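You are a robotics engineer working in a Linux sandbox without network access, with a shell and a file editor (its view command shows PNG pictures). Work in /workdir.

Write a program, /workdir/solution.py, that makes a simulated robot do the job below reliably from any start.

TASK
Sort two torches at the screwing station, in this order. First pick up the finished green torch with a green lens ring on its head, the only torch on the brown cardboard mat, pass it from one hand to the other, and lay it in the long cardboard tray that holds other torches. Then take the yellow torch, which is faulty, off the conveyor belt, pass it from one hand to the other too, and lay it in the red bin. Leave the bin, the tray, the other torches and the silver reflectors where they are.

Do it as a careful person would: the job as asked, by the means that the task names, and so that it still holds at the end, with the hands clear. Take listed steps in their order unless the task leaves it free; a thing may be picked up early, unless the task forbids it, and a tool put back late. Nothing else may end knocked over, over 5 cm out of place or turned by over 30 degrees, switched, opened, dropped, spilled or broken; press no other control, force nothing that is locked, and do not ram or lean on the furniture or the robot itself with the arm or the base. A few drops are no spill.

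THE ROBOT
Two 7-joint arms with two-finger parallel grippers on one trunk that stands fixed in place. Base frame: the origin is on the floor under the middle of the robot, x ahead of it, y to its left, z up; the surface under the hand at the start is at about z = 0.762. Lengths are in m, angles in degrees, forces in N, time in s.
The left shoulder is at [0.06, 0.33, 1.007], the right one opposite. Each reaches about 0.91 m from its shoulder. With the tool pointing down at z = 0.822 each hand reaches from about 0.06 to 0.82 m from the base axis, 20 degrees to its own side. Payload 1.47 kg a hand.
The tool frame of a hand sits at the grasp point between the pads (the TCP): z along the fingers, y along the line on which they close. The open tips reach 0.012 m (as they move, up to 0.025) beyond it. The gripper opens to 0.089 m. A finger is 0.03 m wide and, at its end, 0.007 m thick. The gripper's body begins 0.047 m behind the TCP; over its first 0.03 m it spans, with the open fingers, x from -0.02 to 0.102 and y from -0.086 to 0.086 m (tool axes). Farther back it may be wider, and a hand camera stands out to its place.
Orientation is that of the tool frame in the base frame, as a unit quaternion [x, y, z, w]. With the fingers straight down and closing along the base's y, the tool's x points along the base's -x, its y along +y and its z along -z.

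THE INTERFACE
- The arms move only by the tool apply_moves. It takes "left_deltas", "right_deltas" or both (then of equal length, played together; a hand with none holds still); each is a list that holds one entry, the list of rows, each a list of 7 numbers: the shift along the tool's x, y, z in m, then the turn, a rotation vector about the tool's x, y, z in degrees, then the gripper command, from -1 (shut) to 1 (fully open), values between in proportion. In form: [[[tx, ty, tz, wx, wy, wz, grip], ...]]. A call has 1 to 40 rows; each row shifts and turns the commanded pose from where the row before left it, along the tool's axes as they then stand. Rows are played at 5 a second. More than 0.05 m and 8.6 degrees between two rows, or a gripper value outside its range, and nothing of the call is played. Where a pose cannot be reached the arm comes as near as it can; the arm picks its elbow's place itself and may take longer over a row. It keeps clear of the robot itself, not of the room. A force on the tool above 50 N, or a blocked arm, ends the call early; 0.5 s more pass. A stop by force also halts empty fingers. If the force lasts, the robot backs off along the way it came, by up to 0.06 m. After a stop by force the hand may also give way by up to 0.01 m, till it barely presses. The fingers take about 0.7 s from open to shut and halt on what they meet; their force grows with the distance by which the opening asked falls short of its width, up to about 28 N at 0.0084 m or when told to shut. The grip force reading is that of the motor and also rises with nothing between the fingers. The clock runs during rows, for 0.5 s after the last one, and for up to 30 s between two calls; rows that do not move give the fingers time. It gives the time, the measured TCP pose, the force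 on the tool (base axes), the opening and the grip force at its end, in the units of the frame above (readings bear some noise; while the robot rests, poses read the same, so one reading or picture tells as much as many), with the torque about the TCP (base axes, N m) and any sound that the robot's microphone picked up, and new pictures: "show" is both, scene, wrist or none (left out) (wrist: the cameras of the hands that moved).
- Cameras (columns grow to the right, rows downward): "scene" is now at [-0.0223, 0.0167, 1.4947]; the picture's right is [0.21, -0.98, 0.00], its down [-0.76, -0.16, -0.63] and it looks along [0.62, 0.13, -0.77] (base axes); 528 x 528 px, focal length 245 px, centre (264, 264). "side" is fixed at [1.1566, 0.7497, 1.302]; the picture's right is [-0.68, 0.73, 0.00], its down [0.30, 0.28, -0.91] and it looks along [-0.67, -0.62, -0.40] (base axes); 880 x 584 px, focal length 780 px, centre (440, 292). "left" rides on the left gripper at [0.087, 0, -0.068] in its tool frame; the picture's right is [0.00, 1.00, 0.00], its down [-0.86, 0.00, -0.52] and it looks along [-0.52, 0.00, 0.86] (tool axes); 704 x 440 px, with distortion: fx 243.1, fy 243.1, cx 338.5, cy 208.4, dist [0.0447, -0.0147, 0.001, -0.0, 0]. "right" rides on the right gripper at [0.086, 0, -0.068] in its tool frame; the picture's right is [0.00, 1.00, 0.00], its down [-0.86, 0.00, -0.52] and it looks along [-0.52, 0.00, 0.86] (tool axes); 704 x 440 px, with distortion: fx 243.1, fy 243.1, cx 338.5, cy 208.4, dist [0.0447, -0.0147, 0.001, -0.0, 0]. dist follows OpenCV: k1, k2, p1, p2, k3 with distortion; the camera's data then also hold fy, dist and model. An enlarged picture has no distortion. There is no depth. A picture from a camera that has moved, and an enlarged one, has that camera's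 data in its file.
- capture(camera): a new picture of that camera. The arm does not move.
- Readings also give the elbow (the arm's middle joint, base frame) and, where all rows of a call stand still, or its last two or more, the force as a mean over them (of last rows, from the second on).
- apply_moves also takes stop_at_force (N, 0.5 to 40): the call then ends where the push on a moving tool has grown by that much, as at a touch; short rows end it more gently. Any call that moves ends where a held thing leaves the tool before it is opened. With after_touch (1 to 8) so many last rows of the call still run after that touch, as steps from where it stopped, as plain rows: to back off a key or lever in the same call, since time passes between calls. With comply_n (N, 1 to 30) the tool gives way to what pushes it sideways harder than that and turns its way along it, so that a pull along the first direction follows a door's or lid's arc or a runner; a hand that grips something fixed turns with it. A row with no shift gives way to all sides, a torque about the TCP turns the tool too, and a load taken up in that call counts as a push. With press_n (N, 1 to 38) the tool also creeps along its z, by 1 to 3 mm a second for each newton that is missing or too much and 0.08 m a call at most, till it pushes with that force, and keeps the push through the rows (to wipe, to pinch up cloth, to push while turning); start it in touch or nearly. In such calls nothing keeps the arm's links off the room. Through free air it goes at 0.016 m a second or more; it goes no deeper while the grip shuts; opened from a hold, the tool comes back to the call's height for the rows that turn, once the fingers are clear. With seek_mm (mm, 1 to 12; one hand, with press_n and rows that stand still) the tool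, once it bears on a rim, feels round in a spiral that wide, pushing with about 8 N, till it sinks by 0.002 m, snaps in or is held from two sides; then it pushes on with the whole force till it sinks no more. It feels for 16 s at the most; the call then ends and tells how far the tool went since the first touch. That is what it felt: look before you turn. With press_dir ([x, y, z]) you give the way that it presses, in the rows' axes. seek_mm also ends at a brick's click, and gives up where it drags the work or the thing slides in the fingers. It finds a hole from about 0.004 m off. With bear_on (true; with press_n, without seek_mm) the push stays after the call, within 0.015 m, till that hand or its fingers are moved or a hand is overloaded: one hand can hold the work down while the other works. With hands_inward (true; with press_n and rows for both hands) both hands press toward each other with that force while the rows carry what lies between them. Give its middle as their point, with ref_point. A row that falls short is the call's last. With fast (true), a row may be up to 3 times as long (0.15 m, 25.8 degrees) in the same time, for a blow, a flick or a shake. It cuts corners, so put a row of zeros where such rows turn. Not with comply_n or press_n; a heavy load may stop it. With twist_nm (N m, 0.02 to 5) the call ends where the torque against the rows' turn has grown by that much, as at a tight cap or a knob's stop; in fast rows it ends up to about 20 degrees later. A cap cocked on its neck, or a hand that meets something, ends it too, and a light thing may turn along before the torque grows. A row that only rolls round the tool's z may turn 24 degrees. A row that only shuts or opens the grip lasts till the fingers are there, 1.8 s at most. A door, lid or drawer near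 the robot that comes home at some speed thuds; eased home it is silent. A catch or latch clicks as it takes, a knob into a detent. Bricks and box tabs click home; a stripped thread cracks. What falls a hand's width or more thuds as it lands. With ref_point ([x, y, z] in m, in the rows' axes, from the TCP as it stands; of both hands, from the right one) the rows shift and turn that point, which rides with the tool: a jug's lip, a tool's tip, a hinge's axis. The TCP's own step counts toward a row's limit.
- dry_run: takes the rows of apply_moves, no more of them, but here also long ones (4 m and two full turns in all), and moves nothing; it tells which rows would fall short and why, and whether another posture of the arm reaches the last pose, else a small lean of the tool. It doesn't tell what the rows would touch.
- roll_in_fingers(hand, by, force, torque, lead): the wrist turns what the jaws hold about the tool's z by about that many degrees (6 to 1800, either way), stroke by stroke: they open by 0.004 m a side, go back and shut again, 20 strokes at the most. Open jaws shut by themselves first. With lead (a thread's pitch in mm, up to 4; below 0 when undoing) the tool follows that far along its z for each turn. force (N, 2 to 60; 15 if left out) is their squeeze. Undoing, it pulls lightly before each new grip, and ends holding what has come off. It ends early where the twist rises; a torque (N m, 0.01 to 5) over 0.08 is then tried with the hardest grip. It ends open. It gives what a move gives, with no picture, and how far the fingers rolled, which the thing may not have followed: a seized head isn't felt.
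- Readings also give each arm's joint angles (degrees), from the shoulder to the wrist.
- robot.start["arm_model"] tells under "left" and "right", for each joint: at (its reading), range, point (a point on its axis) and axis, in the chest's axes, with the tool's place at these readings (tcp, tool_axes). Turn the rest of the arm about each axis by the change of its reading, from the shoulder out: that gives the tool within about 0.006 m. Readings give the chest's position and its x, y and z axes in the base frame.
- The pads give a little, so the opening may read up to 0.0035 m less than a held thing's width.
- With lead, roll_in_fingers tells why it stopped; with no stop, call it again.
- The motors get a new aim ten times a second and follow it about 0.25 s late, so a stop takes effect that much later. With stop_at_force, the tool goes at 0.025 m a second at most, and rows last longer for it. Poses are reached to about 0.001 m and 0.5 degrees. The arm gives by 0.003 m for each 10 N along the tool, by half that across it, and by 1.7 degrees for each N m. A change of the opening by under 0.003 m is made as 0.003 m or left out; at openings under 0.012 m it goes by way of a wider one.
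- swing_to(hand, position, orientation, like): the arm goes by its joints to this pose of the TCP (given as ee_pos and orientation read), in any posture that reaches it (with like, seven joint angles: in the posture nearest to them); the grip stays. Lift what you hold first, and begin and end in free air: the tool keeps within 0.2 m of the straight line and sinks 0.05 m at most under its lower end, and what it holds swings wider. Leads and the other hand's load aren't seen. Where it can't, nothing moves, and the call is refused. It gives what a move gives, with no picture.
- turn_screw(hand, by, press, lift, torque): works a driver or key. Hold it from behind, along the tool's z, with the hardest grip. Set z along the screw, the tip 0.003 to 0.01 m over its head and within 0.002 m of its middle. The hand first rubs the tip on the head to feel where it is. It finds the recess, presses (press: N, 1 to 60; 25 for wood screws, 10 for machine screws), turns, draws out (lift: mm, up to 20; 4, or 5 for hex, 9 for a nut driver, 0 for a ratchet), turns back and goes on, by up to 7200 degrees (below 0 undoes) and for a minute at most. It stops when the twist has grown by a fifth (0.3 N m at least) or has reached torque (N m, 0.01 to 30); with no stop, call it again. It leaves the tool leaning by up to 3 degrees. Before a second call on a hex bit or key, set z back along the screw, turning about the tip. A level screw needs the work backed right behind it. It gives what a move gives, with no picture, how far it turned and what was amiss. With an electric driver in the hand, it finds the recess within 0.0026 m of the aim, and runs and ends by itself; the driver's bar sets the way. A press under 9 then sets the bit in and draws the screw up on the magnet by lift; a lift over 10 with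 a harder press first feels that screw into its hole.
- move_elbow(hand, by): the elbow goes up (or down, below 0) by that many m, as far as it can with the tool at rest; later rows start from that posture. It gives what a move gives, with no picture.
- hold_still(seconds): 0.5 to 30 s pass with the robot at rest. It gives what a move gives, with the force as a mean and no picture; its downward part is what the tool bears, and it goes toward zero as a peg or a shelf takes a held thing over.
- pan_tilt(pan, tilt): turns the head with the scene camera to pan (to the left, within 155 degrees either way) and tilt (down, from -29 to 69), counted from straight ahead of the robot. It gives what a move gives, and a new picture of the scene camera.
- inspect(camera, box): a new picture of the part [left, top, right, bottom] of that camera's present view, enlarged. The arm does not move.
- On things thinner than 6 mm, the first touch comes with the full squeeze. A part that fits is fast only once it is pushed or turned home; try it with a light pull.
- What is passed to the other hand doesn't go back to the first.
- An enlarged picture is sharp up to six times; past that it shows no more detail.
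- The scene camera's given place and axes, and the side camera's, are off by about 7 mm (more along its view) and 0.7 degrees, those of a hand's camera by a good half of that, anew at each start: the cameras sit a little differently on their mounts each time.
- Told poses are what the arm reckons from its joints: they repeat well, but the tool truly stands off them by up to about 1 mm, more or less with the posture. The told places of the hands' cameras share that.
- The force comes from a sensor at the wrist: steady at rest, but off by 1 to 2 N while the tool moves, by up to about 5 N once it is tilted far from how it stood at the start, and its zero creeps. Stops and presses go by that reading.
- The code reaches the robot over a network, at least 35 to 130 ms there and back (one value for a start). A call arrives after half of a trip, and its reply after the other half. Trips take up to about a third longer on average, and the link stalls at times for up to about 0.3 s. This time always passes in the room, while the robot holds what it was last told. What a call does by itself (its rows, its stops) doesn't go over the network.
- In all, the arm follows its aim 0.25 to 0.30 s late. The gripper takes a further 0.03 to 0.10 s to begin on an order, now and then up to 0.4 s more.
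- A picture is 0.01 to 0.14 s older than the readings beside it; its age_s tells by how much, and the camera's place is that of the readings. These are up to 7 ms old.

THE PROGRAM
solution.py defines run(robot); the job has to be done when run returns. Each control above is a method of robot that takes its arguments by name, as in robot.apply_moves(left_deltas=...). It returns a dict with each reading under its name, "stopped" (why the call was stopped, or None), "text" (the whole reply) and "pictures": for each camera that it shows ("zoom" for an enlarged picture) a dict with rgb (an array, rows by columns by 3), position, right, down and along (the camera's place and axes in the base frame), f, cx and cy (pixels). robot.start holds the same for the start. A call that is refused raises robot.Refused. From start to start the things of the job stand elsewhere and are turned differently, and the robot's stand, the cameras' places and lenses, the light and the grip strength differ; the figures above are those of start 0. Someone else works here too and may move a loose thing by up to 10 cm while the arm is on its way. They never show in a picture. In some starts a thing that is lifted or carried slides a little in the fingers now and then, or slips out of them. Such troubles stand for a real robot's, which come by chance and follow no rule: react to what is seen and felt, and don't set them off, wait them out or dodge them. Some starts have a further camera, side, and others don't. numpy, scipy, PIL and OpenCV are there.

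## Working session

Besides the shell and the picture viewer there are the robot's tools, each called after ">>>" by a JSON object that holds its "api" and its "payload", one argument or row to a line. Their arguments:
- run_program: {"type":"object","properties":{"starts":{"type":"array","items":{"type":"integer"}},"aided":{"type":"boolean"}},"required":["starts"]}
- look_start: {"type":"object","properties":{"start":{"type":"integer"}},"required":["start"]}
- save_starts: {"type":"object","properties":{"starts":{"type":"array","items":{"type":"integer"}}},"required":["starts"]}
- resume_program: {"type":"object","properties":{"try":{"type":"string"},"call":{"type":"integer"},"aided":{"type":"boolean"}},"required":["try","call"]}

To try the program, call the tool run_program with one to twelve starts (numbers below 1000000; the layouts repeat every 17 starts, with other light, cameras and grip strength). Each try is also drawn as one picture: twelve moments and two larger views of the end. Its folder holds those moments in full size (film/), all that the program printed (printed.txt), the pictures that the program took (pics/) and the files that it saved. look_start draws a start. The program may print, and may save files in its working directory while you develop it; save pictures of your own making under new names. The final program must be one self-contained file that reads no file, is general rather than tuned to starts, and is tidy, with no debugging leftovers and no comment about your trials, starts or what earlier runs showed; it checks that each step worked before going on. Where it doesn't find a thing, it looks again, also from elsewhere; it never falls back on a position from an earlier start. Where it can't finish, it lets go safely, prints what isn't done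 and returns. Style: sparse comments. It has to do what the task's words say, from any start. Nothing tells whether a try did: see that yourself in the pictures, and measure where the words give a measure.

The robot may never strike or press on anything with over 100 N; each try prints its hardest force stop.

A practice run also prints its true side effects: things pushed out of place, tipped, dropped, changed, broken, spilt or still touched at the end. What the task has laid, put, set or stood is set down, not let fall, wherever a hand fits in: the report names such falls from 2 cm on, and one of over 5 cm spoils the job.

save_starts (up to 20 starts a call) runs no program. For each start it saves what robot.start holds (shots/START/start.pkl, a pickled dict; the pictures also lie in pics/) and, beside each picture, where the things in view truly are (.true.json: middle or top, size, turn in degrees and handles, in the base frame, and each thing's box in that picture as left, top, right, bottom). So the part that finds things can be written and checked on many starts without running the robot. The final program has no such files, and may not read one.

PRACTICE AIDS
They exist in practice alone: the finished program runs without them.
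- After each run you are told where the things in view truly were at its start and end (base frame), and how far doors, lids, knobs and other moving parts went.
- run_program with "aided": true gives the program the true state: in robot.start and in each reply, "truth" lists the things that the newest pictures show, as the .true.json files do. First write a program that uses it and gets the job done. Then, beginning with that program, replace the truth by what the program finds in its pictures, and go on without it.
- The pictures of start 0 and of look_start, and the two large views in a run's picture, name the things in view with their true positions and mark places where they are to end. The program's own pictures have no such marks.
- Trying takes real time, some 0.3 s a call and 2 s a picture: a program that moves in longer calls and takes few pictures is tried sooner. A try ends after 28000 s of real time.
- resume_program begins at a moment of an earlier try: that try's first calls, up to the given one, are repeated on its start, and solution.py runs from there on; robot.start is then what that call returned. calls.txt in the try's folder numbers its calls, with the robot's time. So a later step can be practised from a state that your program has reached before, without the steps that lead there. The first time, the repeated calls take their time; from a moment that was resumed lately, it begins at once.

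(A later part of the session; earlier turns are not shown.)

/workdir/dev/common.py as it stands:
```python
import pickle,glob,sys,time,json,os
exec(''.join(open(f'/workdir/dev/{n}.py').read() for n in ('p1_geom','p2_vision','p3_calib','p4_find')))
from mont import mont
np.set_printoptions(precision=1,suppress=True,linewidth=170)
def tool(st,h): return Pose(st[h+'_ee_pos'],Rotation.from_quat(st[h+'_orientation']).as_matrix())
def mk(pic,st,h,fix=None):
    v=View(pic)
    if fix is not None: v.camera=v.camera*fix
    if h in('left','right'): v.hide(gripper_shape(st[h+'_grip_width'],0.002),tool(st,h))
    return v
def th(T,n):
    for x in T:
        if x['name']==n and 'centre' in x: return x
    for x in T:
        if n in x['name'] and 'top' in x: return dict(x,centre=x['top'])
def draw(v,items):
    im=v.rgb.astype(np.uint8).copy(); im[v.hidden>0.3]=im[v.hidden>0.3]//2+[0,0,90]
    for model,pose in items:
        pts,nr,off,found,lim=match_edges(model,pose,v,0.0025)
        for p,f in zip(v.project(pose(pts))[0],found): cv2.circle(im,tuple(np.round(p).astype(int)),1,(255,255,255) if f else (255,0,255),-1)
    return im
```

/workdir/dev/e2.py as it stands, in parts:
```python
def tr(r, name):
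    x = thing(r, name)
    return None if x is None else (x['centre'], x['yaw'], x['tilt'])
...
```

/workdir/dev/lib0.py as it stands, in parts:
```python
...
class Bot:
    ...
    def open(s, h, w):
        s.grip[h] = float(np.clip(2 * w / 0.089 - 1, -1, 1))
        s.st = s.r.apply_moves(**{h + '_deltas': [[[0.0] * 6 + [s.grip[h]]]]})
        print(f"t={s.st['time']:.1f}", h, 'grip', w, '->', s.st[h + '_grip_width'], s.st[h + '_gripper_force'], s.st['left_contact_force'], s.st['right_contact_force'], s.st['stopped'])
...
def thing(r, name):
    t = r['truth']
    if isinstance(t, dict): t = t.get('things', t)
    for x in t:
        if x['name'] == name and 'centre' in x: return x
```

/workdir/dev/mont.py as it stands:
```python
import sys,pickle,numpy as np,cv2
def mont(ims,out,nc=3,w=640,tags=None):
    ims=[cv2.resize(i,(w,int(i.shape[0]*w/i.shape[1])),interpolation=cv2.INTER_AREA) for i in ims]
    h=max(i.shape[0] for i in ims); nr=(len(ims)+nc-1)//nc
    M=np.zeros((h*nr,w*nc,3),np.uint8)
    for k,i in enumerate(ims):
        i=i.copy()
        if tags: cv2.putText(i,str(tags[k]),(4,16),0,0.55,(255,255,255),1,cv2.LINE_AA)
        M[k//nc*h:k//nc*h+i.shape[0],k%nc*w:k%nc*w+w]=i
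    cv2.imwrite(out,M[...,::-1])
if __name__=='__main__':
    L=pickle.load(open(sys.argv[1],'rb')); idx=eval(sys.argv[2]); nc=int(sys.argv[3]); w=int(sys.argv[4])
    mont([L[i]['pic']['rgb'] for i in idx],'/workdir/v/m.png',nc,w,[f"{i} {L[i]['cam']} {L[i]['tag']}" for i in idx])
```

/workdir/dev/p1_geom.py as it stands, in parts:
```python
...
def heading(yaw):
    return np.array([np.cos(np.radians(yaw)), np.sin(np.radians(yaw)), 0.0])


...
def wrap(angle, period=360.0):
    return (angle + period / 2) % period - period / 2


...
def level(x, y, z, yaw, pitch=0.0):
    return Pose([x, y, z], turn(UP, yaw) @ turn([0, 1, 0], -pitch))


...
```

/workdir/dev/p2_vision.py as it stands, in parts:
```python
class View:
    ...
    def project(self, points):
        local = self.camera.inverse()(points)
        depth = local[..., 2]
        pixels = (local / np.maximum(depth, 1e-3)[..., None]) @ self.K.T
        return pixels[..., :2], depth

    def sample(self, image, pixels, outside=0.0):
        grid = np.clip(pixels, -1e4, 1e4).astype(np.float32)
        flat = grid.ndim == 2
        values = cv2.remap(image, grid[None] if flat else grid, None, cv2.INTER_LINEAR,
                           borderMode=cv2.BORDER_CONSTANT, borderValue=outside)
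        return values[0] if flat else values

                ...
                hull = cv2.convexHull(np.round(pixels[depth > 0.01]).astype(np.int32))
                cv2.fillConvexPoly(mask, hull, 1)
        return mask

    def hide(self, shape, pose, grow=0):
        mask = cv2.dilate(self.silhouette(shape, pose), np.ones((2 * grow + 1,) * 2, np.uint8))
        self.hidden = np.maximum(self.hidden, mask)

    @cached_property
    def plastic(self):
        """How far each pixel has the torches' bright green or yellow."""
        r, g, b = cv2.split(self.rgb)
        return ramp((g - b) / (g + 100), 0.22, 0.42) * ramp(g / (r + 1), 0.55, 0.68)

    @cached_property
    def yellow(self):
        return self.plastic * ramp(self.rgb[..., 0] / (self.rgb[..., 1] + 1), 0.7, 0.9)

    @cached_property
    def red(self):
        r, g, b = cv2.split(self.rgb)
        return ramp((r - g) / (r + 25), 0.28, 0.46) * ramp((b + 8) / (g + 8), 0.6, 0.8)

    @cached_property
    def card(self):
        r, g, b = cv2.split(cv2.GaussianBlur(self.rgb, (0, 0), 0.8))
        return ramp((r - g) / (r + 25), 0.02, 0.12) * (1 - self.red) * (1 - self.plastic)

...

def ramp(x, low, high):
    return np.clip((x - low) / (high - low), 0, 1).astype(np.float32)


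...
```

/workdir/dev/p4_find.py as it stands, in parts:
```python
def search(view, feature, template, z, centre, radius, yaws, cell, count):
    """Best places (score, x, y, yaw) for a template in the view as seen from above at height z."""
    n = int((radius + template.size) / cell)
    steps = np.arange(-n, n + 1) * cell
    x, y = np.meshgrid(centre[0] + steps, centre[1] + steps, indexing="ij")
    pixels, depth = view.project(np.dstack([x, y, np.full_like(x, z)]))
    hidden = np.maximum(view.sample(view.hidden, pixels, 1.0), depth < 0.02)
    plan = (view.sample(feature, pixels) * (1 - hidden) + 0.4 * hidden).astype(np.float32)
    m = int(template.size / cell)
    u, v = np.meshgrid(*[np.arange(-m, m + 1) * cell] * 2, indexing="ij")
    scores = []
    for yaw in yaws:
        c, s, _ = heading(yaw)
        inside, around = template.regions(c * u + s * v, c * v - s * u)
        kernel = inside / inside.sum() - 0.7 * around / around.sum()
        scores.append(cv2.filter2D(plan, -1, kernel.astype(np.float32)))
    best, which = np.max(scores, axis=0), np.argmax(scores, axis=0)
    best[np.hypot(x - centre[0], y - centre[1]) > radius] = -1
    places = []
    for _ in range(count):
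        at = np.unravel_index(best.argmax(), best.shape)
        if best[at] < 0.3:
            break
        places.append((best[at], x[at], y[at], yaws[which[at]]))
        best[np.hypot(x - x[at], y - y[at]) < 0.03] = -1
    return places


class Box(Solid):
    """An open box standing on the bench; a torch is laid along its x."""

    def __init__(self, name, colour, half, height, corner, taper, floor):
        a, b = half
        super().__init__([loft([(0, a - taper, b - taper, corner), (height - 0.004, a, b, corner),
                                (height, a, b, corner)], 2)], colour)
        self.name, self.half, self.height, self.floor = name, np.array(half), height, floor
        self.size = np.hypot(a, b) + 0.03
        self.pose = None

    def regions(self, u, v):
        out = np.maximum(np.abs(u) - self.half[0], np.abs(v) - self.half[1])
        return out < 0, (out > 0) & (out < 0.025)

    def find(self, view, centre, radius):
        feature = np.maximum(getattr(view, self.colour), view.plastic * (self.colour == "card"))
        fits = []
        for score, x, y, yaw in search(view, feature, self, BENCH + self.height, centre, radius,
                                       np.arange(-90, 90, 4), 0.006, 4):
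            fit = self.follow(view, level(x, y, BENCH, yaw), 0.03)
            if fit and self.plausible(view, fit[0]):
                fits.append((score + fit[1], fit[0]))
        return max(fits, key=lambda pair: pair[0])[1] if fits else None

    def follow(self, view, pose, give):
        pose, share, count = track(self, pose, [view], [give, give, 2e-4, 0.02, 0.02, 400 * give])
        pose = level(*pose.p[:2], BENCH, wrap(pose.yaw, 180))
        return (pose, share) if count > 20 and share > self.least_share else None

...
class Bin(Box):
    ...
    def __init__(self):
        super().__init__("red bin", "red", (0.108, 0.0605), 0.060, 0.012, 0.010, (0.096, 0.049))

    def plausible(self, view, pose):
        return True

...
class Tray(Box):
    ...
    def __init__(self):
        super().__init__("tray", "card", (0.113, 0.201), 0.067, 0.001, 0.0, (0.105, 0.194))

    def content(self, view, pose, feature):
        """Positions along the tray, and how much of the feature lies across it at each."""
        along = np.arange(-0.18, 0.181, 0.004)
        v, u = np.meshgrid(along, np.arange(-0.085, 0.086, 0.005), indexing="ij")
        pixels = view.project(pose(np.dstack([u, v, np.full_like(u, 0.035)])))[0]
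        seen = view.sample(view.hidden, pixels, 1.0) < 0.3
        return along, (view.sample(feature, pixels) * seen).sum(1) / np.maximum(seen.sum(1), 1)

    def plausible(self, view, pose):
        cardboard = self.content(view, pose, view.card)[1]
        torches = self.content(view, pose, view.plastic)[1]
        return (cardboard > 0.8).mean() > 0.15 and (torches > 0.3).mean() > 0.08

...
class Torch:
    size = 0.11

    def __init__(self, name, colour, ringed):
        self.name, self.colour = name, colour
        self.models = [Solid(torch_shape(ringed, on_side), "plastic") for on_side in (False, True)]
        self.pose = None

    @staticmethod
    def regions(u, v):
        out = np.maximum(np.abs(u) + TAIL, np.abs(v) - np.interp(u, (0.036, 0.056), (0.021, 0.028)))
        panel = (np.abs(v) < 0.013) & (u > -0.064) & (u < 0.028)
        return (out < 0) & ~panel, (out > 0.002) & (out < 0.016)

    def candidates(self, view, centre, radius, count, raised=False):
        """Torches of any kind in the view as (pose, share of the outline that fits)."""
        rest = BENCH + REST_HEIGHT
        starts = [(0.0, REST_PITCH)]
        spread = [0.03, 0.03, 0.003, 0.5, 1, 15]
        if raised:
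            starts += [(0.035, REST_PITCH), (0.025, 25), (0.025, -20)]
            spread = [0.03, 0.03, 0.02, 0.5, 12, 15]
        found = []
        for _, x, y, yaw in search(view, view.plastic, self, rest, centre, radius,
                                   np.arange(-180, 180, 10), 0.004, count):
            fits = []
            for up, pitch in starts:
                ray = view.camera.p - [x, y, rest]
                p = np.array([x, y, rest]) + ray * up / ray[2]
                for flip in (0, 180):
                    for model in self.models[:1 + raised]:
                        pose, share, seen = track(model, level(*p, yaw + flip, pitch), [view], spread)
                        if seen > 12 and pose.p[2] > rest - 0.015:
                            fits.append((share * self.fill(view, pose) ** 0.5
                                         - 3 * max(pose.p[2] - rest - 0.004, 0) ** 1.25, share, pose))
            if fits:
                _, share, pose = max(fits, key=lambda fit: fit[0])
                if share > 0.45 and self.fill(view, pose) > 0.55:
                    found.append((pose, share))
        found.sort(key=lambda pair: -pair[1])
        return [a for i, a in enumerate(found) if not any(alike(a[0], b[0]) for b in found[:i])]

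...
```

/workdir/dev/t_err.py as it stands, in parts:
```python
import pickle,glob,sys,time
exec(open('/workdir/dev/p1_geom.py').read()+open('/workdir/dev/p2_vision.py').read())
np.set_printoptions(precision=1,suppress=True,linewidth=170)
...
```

View /workdir/v/m.png

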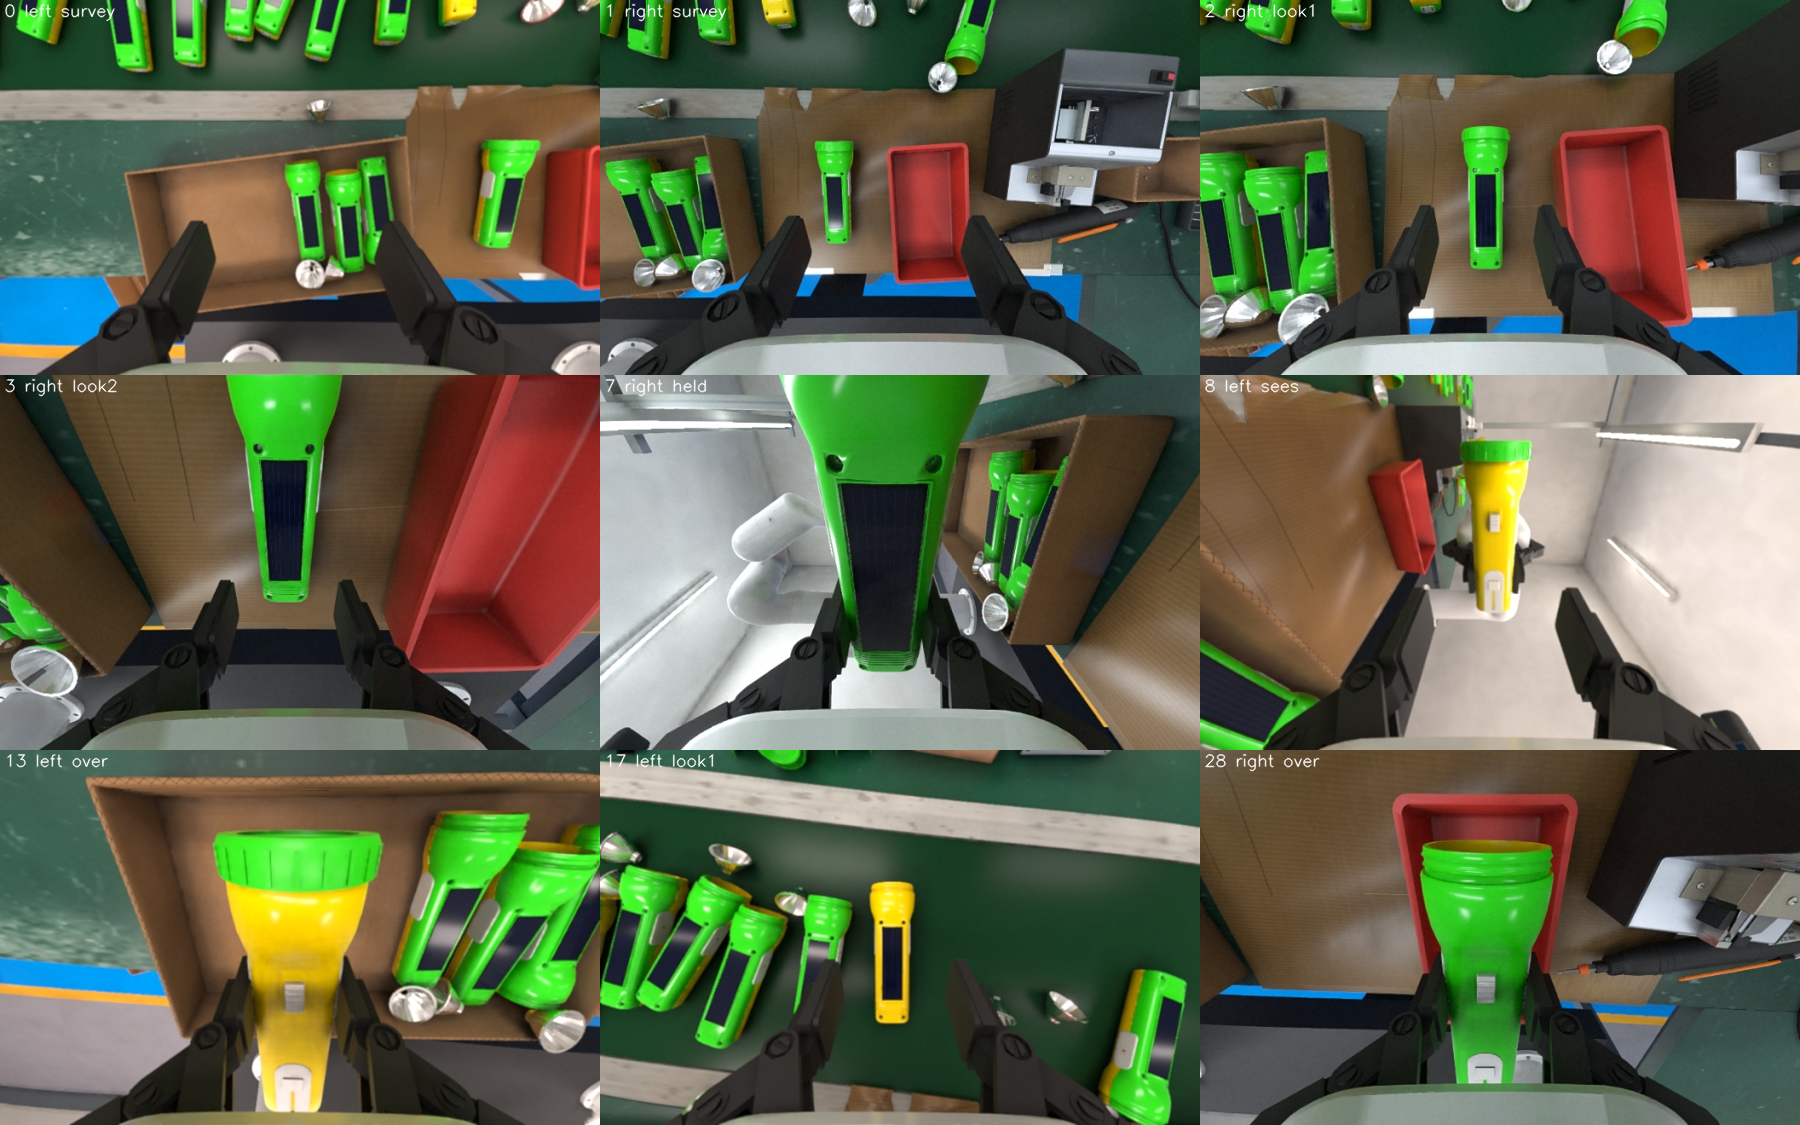

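```bash
cd /workdir/dev; cat > t_tray.py <<'E'
from common import *
ims=[];tags=[]
for d in sorted(glob.glob('/workdir/shots/*'),key=lambda s:int(s.split('/')[-1])):
    st=pickle.load(open(d+'/start.pkl','rb')); T=json.load(open(d+'/pics/000_scene.true.json'))['things']
    v=mk(st['pictures']['scene'],st,'scene'); tr=Tray(); x=th(T,'cardboard tray')
    P=level(*x['centre'][:2],BENCH,x['yaw']+90); f=tr.follow(v,P,0.03)
    print(d.split('/')[-1],f and ((f[0].p-P.p)[:2]*1000,round(f[1],2)),tr.plausible(v,P),np.round([tool(st,h).yaw for h in('left','right')]),[st[h+'_joint angles'][6] for h in('left','right')],np.array(st['left_ee_pos'])*100,np.array(st['right_ee_pos'])*100,np.array(st['chest position'])*100,st['head pan, tilt'])
    if len(ims)<16:
        c=v.project(P.p)[0].astype(int); sl=np.s_[max(c[1]-80,0):c[1]+70,max(c[0]-110,0):c[0]+190]
        ims+= [draw(v,[(tr,f[0] if f else P)])[sl],(np.dstack([v.card,v.plastic,v.red])*255).astype(np.uint8)[sl]]
mont(ims,'/workdir/v/m.png',4,450)
E
python3 t_tray.py
```

```text
0 (array([ 6.1, -6.1]), np.float64(0.89)) True [-180.  180.] [-153.4, -140.2] [ 46.1  24.3 105.7] [ 43.1 -16.9 103.1] [  0.   -0.  100.7] [11.9, 50.8]
1 (array([-2.6, -8.4]), np.float64(0.99)) True [180. 180.] [-151.9, -143.7] [ 44.   14.5 102.6] [ 55.  -23.5 100. ] [ -0.    0.  100.7] [12.1, 57.9]
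2 (array([-5.7,  9. ]), np.float64(0.7)) True [180. 180.] [-153.5, -139.1] [ 42.9  17.4 103. ] [ 42.4 -18.6 102.4] [  0.   -0.  100.7] [5.6, 53.9]
3 (array([9.7, 3.5]), np.float64(0.67)) True [180. 180.] [-151.1, -138.4] [ 44.9  11.3 103.8] [ 39.7 -23.7 104.4] [ -0.   -0.  100.7] [1.8, 48.9]
4 (array([16.1, -1.9]), np.float64(0.67)) True [180. 180.] [-138.6, -139.6] [ 35.6  16.4 109.2] [ 42.9 -17.5 107.5] [ -0.    0.  100.7] [5.2, 52.7]
5 (array([-15.3,   1.8]), np.float64(0.66)) True [180. 180.] [-153.8, -139.4] [ 42.8  17.7 101.2] [ 36.5 -14.1 108.9] [ -0.    0.  100.7] [7.6, 49.2]
6 (array([ 0.4, -4.4]), np.float64(0.67)) True [180. 180.] [-153.9, -138.3] [ 42.6  18.  102.5] [ 37.2 -12.3 107.6] [ -0.    0.  100.7] [10.9, 49.0]
7 (array([0.9, 3.9]), np.float64(0.91)) True [180. 180.] [-145.1, -140.5] [ 48.   23.4 100.1] [ 43.4 -16.1 103.4] [  0.   -0.  100.7] [20.0, 57.0]
8 (array([ 2.8, -8.4]), np.float64(0.68)) True [180. 180.] [-138.6, -138.4] [ 36.7  13.7 108.8] [ 42.2 -19.  104.5] [  0.    0.  100.7] [9.2, 51.2]
9 (array([  6.2, -20.5]), np.float64(0.7)) True [ 180. -180.] [-156.8, -139.2] [ 40.6  22.2 108.4] [ 42.6 -18.2 100.7] [ -0.   -0.  100.7] [9.0, 56.7]
10 (array([12.5,  7.2]), np.float64(0.71)) True [180. 180.] [-152.4, -139.6] [ 43.6  15.3 104.9] [ 45.5 -22.5  99.9] [ -0.    0.  100.7] [8.2, 59.1]
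11 (array([-5.6, -8.9]), np.float64(0.72)) True [180. 180.] [-141.9, -138.8] [ 35.8  15.9 109.7] [ 42.5 -18.5 105.6] [  0.   -0.  100.7] [10.5, 49.9]
12 (array([21.6,  9.7]), np.float64(0.66)) True [180. 180.] [-154.0, -140.6] [ 42.6  18.2 106.2] [ 43.4 -16.  100.4] [ -0.    0.  100.7] [17.4, 49.8]
13 (array([-8.1, -2.8]), np.float64(0.6)) True [180. 180.] [-150.5, -141.3] [ 44.2  13.7 104.3] [ 43.8 -15.  103.5] [ -0.   -0.  100.7] [16.5, 53.6]
14 (array([ 6.4, -6.2]), np.float64(0.67)) True [ 180. -180.] [-153.9, -138.4] [ 42.6  17.9 101.7] [ 42.1 -19.2 104.1] [  0.   -0.  100.7] [2.2, 58.2]
15 (array([-10.6, -13.3]), np.float64(0.64)) True [180. 180.] [-138.5, -138.9] [ 37.4  11.6 108.1] [ 42.2 -18.9 101.6] [ -0.    0.  100.7] [-1.8, 49.3]
16 (array([9.9, 1.2]), np.float64(0.81)) True [-180.  180.] [-138.7, -140.5] [ 36.8  13.5 109.7] [ 43.4 -16.2 102.5] [  0.   -0.  100.7] [9.8, 55.4]
117 (array([ 8.1, -2.3]), np.float64(0.73)) True [180. 180.] [-148.9, -135.2] [ 44.6  12.3 105.8] [ 42.1 -26.3 103.3] [  0.    0.  100.7] [1.7, 50.1]
118 (array([-1. ,  6.5]), np.float64(0.81)) True [-180.  180.] [-155.2, -134.7] [ 45.4  26.  108.2] [ 45.8 -18.8 100.7] [ -0.   -0.  100.7] [18.7, 49.2]
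119 (array([ 9.2, 21.6]), np.float64(0.83)) True [180. 180.] [-144.6, -140.9] [ 43.9  24.7 100.1] [ 43.6 -15.6 104.6] [ -0.   -0.  100.7] [9.4, 56.2]
120 (array([ 4.2, -0.5]), np.float64(0.91)) True [-180.  180.] [-138.5, -138.8] [ 36.1  15.3 109.2] [ 39.6 -23.9 106.7] [ -0.   -0.  100.7] [12.4, 52.6]
121 (array([ 7.1, -5.6]), np.float64(0.7)) True [180. 180.] [-138.8, -138.9] [ 36.4  14.6 109. ] [ 40.5 -22.3 106.4] [  0.    0.  100.7] [8.3, 59.2]
122 (array([5.6, 7.9]), np.float64(0.73)) True [-180.  180.] [-150.7, -138.8] [ 44.8  11.5 100.1] [ 39.6 -24.  105.9] [  0.   -0.  100.7] [3.1, 54.3]
123 (array([-3.6, -7.4]), np.float64(0.65)) True [-180.  180.] [-153.3, -140.3] [43.2 16.7 99.9] [ 43.2 -16.4 102.9] [ -0.    0.  100.7] [11.4, 45.8]
124 (array([-5.7,  2.4]), np.float64(0.69)) True [180. 180.] [-155.3, -139.9] [ 41.4  20.6 104.8] [ 43.  -17.1 103.1] [  0.    0.  100.7] [13.6, 51.2]
125 (array([5.9, 2. ]), np.float64(0.69)) True [180. 180.] [-155.9, -140.2] [ 41.3  20.9 108.3] [ 43.9 -14.8 106.3] [ -0.   -0.  100.7] [15.6, 55.3]
126 (array([0.9, 0.4]), np.float64(0.88)) True [180. 180.] [-155.3, -141.9] [ 41.7  20.1 107.7] [ 37.5 -11.2 108.4] [ -0.   -0.  100.7] [17.5, 48.9]
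127 (array([6.7, 7.2]), np.float64(0.66)) True [180. 180.] [-156.0, -139.0] [ 41.1  21.3 105.6] [ 42.1 -19.3 103.7] [  0.    0.  100.7] [12.2, 50.8]
128 (array([3.8, 4.3]), np.float64(0.71)) True [180. 180.] [-155.0, -139.2] [ 45.3  24.8 108.6] [ 42.6 -18.1 106.7] [  0.   -0.  100.7] [7.9, 56.9]
129 (array([3.8, 0.6]), np.float64(0.69)) True [-180.  180.] [-153.5, -139.2] [ 42.9  17.5 103.3] [ 43.  -17.2 105.7] [ -0.   -0.  100.7] [9.9, 57.6]
130 (array([-2.2, -2.2]), np.float64(0.72)) True [180. 180.] [-151.8, -138.4] [ 46.6  21.8 103.6] [ 40.9 -21.6 104.3] [  0.   -0.  100.7] [12.0, 55.6]
131 (array([13.3, -4.2]), np.float64(0.7)) True [180. 180.] [-154.9, -137.4] [ 41.8  19.8 104.6] [ 36.  -15.5 109.6] [  0.   -0.  100.7] [8.3, 52.0]
132 (array([ -7.1, -24. ]), np.float64(0.65)) True [180. 180.] [-153.9, -139.3] [ 42.7  17.8 107.3] [ 42.3 -18.6 107.3] [ -0.   -0.  100.7] [12.3, 61.2]
133 (array([10.3, 14.5]), np.float64(0.7)) True [180. 180.] [-150.2, -138.5] [ 44.7  12.  104.2] [ 42.2 -18.9 104.5] [  0.    0.  100.7] [-1.0, 52.8]
134 (array([-17.9,  -9.9]), np.float64(0.72)) True [-180. -180.] [-150.0, -139.2] [ 45.   10.8 104.6] [ 41.3 -20.8 107.2] [  0.    0.  100.7] [-2.1, 52.9]
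135 (array([9.3, 0.2]), np.float64(0.81)) True [180. 180.] [-155.9, -138.7] [ 41.4  20.8 108.4] [ 42.4 -18.6 105.2] [ -0.   -0.  100.7] [16.9, 57.3]
136 (array([-11.9,   2. ]), np.float64(0.9)) True [180. 180.] [-156.1, -142.0] [ 40.7  22.  103.1] [ 44.  -14.3 100.7] [ -0.   -0.  100.7] [13.1, 52.4]
```

View /workdir/v/m.png

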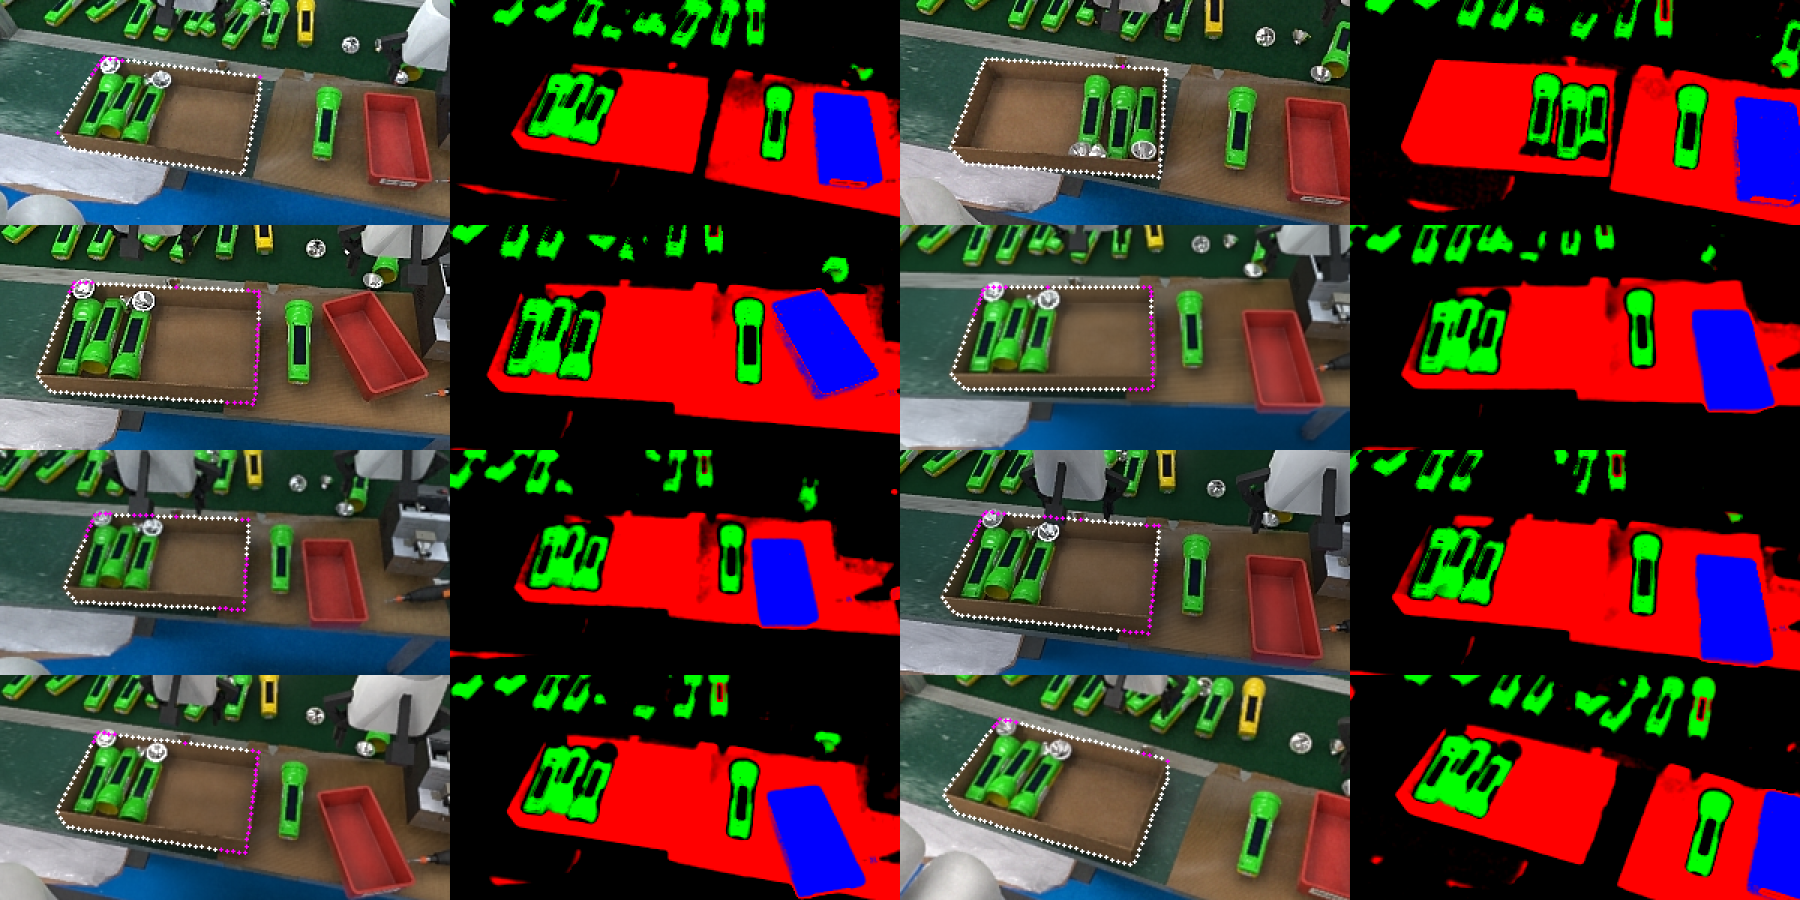

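```bash
cd /workdir/dev; cat > t_tray2.py <<'E'
from common import *
def cases():
    for d in sorted(glob.glob('/workdir/shots/*'),key=lambda s:int(s.split('/')[-1])):
        st=pickle.load(open(d+'/start.pkl','rb')); T=json.load(open(d+'/pics/000_scene.true.json'))['things']
        yield d.split('/')[-1],mk(st['pictures']['scene'],st,'scene'),th(T,'cardboard tray')
    for f in sorted(glob.glob('/workdir/runs/00[23]*/log.pkl')):
        L=pickle.load(open(f,'rb'))
        for e in L[:2]:
            x=th(L[0]['truth'],'cardboard tray')
            if x: yield f[-16:-8]+e['cam'],mk(e['pic'],e['st'],e['cam']),x
w=float(sys.argv[1])
for n,v,x in cases():
    tr=Tray(); out=[]
    for score,X,Y,yaw in search(v,v.card+w*v.plastic,tr,BENCH+0.04,(0.55,0.05),0.65,np.arange(-90,90,4),0.006,10):
        f=tr.follow(v,level(X,Y,BENCH,yaw),0.03)
        if f and tr.plausible(v,f[0]):
            out.append(f"{'*' if np.linalg.norm((f[0].p-x['centre'])[:2])<0.03 else ''}{score:.2f}/{f[1]:.2f}")
    print(n,*out)
E
python3 t_tray2.py 2.5
```

```text
0
1 0.90/0.35 *0.77/0.98
2
3 *0.86/0.67 0.81/0.50 *0.80/0.67
4
5
6
7 1.03/0.37
8 *0.74/0.67 *0.70/0.68 0.68/0.48 *0.68/0.67 *0.67/0.66
9
10 *0.86/0.70
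11
12
13 *0.78/0.60 *0.76/0.61 *0.71/0.44 *0.69/0.55 *0.68/0.59
14
15 *0.81/0.64
16
117 *0.81/0.73 0.75/0.50 *0.74/0.73
118
119
120
121
122 *0.81/0.73 *0.77/0.73 0.76/0.50 *0.74/0.74 *0.73/0.73
123 0.94/0.36 *0.84/0.65
124
125
126
127
128
129
130
131
132 *0.81/0.66
133 *0.75/0.70 0.71/0.50
134 *0.79/0.71 0.73/0.51 *0.72/0.72 *0.72/0.70 *0.69/0.72
135 1.01/0.38
136
2_start0left *0.82/0.45 *0.78/0.54 0.75/0.42 0.75/0.36 0.68/0.56
2_start0right 0.56/0.62
3_start1left *0.70/0.49 0.68/0.41 0.67/0.41 0.67/0.47 0.63/0.48
3_start1right 0.67/0.47 0.62/0.36 *0.59/0.89
3_start2left *0.68/0.61 0.67/0.51 0.66/0.51 0.64/0.48 *0.63/0.61 *0.63/0.60
3_start2right 0.58/0.36
3_start3left *0.66/0.44 0.65/0.36 0.63/0.37 *0.62/0.42
3_start3right 0.64/0.37
3_start4left *0.73/0.49 0.68/0.50 *0.67/0.67 0.67/0.40 0.66/0.47 *0.66/0.67 0.63/0.48 0.63/0.49
3_start4right
3_start5left 0.68/0.47 *0.68/0.56 *0.66/0.56 0.64/0.38 0.62/0.54 0.60/0.47
3_start5right 0.67/0.58 0.57/0.39
3_start6left *0.70/0.58 0.68/0.57 *0.62/0.71 0.62/0.57 0.61/0.53 0.60/0.36 *0.60/0.72 0.59/0.37
3_start6right 0.64/0.36
```

```bash
cd /workdir/dev; cat > t_tray3.py <<'E'
from common import *
ims=[]
for f in sorted(glob.glob('/workdir/runs/00[23]*/log.pkl'))[:6]:
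    L=pickle.load(open(f,'rb')); e=L[0]; x=th(e['truth'],'cardboard tray'); v=mk(e['pic'],e['st'],e['cam']); tr=Tray()
    P=level(*x['centre'][:2],BENCH,x['yaw']+90); f=tr.follow(v,P,0.03)
    ims+= [draw(v,[(tr,f[0] if f else P)]),(np.dstack([v.card,v.plastic,v.red])*255).astype(np.uint8)]
mont(ims,'/workdir/v/m.png',4,480)
E
python3 t_tray3.py
```

```text
(no output)
```

View /workdir/v/m.png

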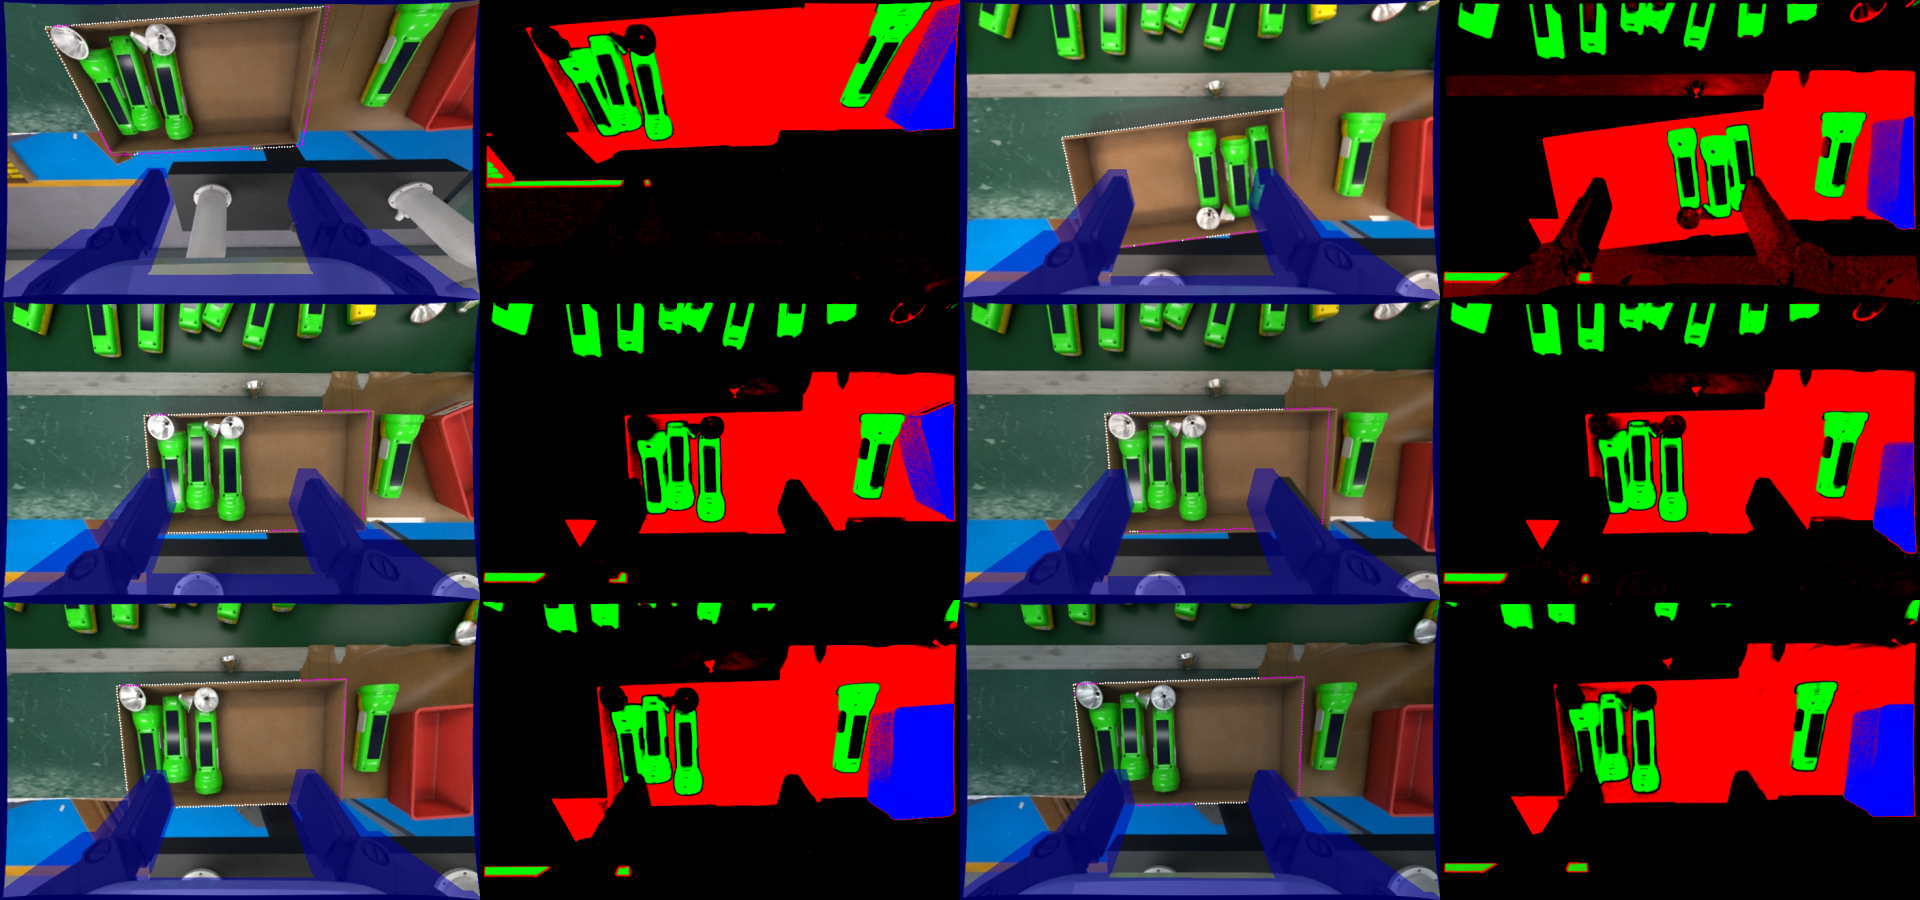

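```bash
cd /workdir/dev; python3 - <<'E'
import re
s=open('p2_vision.py').read()
a=s.index('    @cached_property\n    def card'); b=s.index('def ramp')
s=s[:a]+'''    @cached_property
    def warm(self):
        """Cardboard or torch, as against bench, belt, floor and bin."""
        r, _, b = cv2.split(cv2.GaussianBlur(self.rgb, (0, 0), 0.8))
        return np.maximum(ramp((r - b) / (r + 25), 0.1, 0.25) * (1 - self.red), self.plastic)

    @cached_property
    def card(self):
        return self.warm * (1 - self.plastic)


'''+s[b:]
open('p2_vision.py','w').write(s)
s=open('p4_find.py').read()
s=s.replace('''def search(view, feature, template, z, centre, radius, yaws, cell, count):''','''def search(view, feature, template, z, centre, radius, yaws, cell, count, close=1):''')
s=s.replace('''    plan = (view.sample(feature, pixels) * (1 - hidden) + 0.4 * hidden).astype(np.float32)
''','''    plan = (view.sample(feature, pixels) * (1 - hidden) + 0.4 * hidden).astype(np.float32)
    plan = cv2.morphologyEx(plan, cv2.MORPH_CLOSE, np.ones((close, close), np.uint8))
''')
s=s.replace("best[np.hypot(x - x[at], y - y[at]) < 0.03] = -1","best[np.hypot(x - x[at], y - y[at]) < template.size / 4] = -1")
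s=s.replace('super().__init__("tray", "card"','super().__init__("tray", "warm"')
open('p4_find.py','w').write(s)
E
sed -i 's/search(v,v.card+w\*v.plastic,tr,BENCH+0.04,(0.55,0.05),0.65,np.arange(-90,90,4),0.006,10)/search(v,v.warm,tr,BENCH+0.05,(0.55,0.05),0.65,np.arange(-90,90,4),0.006,8,int(w))/' t_tray2.py; python3 t_tray2.py 7
```

```text
0 *0.67/0.92 0.63/0.64 0.54/0.67
1 *0.64/0.98 0.58/0.36
2 *0.64/0.68
3 0.56/0.46 0.54/0.39
4 0.65/0.40 0.54/0.55
5 *0.65/0.70 0.58/0.36
6 *0.65/0.68 0.56/0.54
7 0.72/0.46 *0.69/0.93 0.58/0.48
8 *0.63/0.70 0.58/0.43
9 *0.64/0.68 0.58/0.58 0.53/0.46
10 *0.64/0.71 0.60/0.55
11 *0.64/0.70 0.57/0.46
12 0.60/0.38
13 0.64/0.66 *0.64/0.71 0.56/0.36 0.52/0.44 0.51/0.65
14 0.61/0.36 0.60/0.60
15 *0.65/0.69 0.63/0.62 0.59/0.39
16 *0.62/0.82 0.58/0.55 0.54/0.57
117 0.61/0.61 0.57/0.38 *0.53/0.57
118 *0.63/0.81 0.59/0.58
119 0.60/0.36 0.60/0.36
120 *0.64/0.97 0.61/0.52 0.57/0.36 0.53/0.62
121 *0.64/0.71 0.62/0.59
122 0.62/0.66 0.53/0.45 0.53/0.50
123 0.56/0.43
124 *0.64/0.70 0.63/0.44 0.60/0.55 0.53/0.47
125 *0.64/0.69
126 *0.70/0.94 0.69/0.49
127 *0.64/0.65 0.61/0.60 0.58/0.41
128 0.58/0.54
129 0.61/0.56 0.58/0.47
130 *0.65/0.73 0.61/0.61
131 *0.64/0.67 0.63/0.55 0.60/0.47
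132 *0.63/0.65 0.61/0.61 0.61/0.40
133 0.59/0.62 *0.53/0.70
134 *0.64/0.74 0.62/0.73 0.58/0.38 0.53/0.47
135 *0.61/0.81 0.56/0.60
136 *0.67/0.92
2_start0left *0.70/0.52 0.66/0.50 0.63/0.40
2_start0right
3_start1left *0.60/0.66 0.51/0.58 0.49/0.58 0.49/0.47
3_start1right 0.47/0.38 0.46/0.49
3_start2left *0.55/0.61 0.52/0.51
3_start2right
3_start3left 0.51/0.37
3_start3right 0.44/0.55
3_start4left *0.65/0.67 0.56/0.45 0.54/0.48 0.50/0.39
3_start4right
3_start5left *0.66/0.57 0.59/0.46 0.58/0.36 0.55/0.36 0.45/0.35
3_start5right 0.61/0.57
3_start6left *0.60/0.72 0.53/0.52
3_start6right 0.55/0.37
```

```bash
cd /workdir/dev; python3 - <<'E'
s=open('p4_find.py').read()
a=s.index('def search'); b=s.index('class Box')
s=s[:a]+'''def contrast(inside, around):
    return (inside / inside.sum() - 0.7 * around / around.sum()).astype(np.float32)


def search(view, thing, z, centre, radius, count):
    """Best places (score, x, y, yaw) for a thing in the view as seen from above at height z."""
    n, m = (int(length / thing.cell) for length in (radius + thing.size, thing.size))
    x, y = np.mgrid[-n:n + 1, -n:n + 1] * thing.cell + np.reshape(centre[:2], (2, 1, 1))
    u, v = np.mgrid[-m:m + 1, -m:m + 1] * thing.cell
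    pixels, depth = view.project(np.dstack([x, y, np.full_like(x, z)]))
    hidden = np.maximum(view.sample(view.hidden, pixels, 1.0), depth < 0.02)
    plans = {colour: view.sample(getattr(view, colour), pixels) * (1 - hidden) + 0.4 * hidden
             for colour in thing.template(u, v)}
    scores = []
    for yaw in thing.yaws:
        c, s, _ = heading(yaw)
        kernels = thing.template(c * u + s * v, c * v - s * u)
        scores.append(sum(cv2.filter2D(plans[colour], -1, k) for colour, k in kernels.items()))
    best, which = np.max(scores, axis=0), np.argmax(scores, axis=0)
    best[np.hypot(x - centre[0], y - centre[1]) > radius] = -1
    places = []
    while len(places) < count and best.max() > 0.3:
        at = np.unravel_index(best.argmax(), best.shape)
        places.append((best[at], x[at], y[at], thing.yaws[which[at]]))
        best[np.hypot(x - x[at], y - y[at]) < thing.size / 4] = -1
    return places


'''+s[b:]
s=s.replace('''    """An open box standing on the bench; a torch is laid along its x."""
''','''    """An open box standing on the bench; a torch is laid along its x."""

    cell, yaws = 0.006, np.arange(-180, 180, 5)
''')
a=s.index('    def find(self, view, centre, radius):'); b=s.index('    def follow')
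s=s[:a]+'''    def template(self, u, v):
        return {self.colour: contrast(*self.regions(u, v))}

    def find(self, view, centre, radius):
        fits = []
        for score, x, y, yaw in search(view, self, BENCH + 0.05, centre, radius, 4):
            fit = self.follow(view, level(x, y, BENCH, yaw), 0.03)
            if fit and self.plausible(view, fit[0]):
                fits.append((score + fit[1], fit[0]))
        return max(fits, key=lambda pair: pair[0])[1] if fits else None

'''+s[b:]
s=s.replace('''    def content(self, view''','''    def template(self, u, v):
        inside, around = self.regions(u, v)
        stock = inside & (v > 0.03)
        return {"warm": contrast(inside, around),
                "plastic": 0.6 * contrast(stock, (inside | around) & ~stock)}

    def content(self, view''')
s=s.replace("    size = 0.11\n","    size, cell, yaws = 0.11, 0.004, np.arange(-180, 180, 10)\n")
s=s.replace("    def regions(u, v):\n        out = np.maximum(np.abs(u) + TAIL","    def template(u, v):\n        out = np.maximum(np.abs(u) + TAIL")
s=s.replace("return (out < 0) & ~panel, (out > 0.002) & (out < 0.016)",'return {"plastic": contrast((out < 0) & ~panel, (out > 0.002) & (out < 0.016))}')
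s=s.replace('''search(view, view.plastic, self, rest, centre, radius,
                                   np.arange(-180, 180, 10), 0.004, count):''','''search(view, self, rest, centre, radius, count):''')
open('p4_find.py','w').write(s)
E
sed -i 's/search(v,v.warm,tr,BENCH+0.05,(0.55,0.05),0.65,np.arange(-90,90,4),0.006,8,int(w))/search(v,tr,BENCH+0.05,(0.55,0.05),0.65,4)/' t_tray2.py; python3 t_tray2.py 7
```

```text
0 *0.92/0.92
1 *0.80/0.98 0.68/0.52
2
3 0.71/0.59 *0.67/0.67
4 *0.83/0.71
5 *0.78/0.70
6 0.88/0.52
7 *0.91/0.93
8 *0.74/0.70 0.67/0.62 0.63/0.41
9 0.89/0.36
10
11
12
13 *0.77/0.73 0.67/0.66 0.66/0.59
14
15
16 0.76/0.62
117 *0.67/0.52
118
119 *0.91/0.79
120 *0.86/0.97
121 *0.81/0.71
122 *0.81/0.73 0.66/0.51 0.66/0.43
123
124
125 0.84/0.42
126 *0.90/0.94
127
128
129
130 *0.83/0.73
131
132 *0.82/0.66
133
134 0.67/0.70
135
136 *0.87/0.92
2_start0left 0.82/0.45 *0.81/0.52 0.75/0.50 0.69/0.40
2_start0right
3_start1left *0.71/0.81 0.58/0.61
3_start1right 0.55/0.40
3_start2left *0.68/0.61
3_start2right *0.58/0.48
3_start3left *0.66/0.46
3_start3right *0.59/0.56
3_start4left *0.73/0.67 0.69/0.57
3_start4right 0.60/0.55
3_start5left *0.71/0.57 0.69/0.48 0.68/0.39
3_start5right 0.65/0.57 0.60/0.46
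3_start6left *0.69/0.72 0.62/0.66 0.57/0.53
3_start6right 0.62/0.37
```

```bash
cd /workdir/dev; cat > t_tray4.py <<'E'
from common import *
ims=[]
for s in (2,6,10,12,14,123):
    d=f'/workdir/shots/{s}'; st=pickle.load(open(d+'/start.pkl','rb')); T=json.load(open(d+'/pics/000_scene.true.json'))['things']
    v=mk(st['pictures']['scene'],st,'scene'); tr=Tray(); x=th(T,'cardboard tray')
    R=search(v,tr,BENCH+0.05,(0.55,0.05),0.65,5)
    print(s,[f"{sc:.2f} {X-x['centre'][0]:.2f} {Y-x['centre'][1]:.2f} {wrap(yaw-x['yaw']-90):.0f}" for sc,X,Y,yaw in R])
    ims+=[draw(v,[(tr,level(X,Y,BENCH,yaw)) for sc,X,Y,yaw in R[:3]])[100:400],(np.dstack([v.warm,v.plastic,v.red])*255).astype(np.uint8)[100:400]]
mont(ims,'/workdir/v/m.png',4,480)
E
python3 t_tray4.py
```

```text
2 ['0.99 0.77 0.03 99', '0.98 0.67 -0.09 -1', '0.85 0.73 -0.12 29', '0.81 0.67 -0.15 -1', '0.79 0.76 -0.04 64']
6 ['1.03 0.70 -0.14 4', '0.88 0.76 -0.13 24', '0.84 0.78 -0.05 89', '0.82 -0.03 0.01 -1', '0.81 0.76 0.02 104']
10 ['0.82 -0.02 0.02 -1', '0.78 0.70 -0.16 -1', '0.74 0.77 -0.16 29', '0.71 -0.03 -0.05 -1', '0.69 0.04 -0.03 4']
12 ['1.00 0.74 -0.14 -1', '0.81 -0.01 0.02 -1', '0.72 -0.01 -0.04 -1', '0.70 0.73 -0.07 -11', '0.69 0.67 -0.13 -6']
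14 ['1.04 0.68 -0.11 -1', '0.84 0.68 -0.17 -1', '0.83 0.75 -0.11 29', '0.82 -0.03 0.00 -1', '0.79 0.73 0.00 89']
123 ['0.97 0.67 -0.15 -1', '0.89 0.74 -0.14 29', '0.83 -0.04 0.01 -1', '0.72 -0.04 -0.06 -1', '0.72 0.74 -0.07 94']
```

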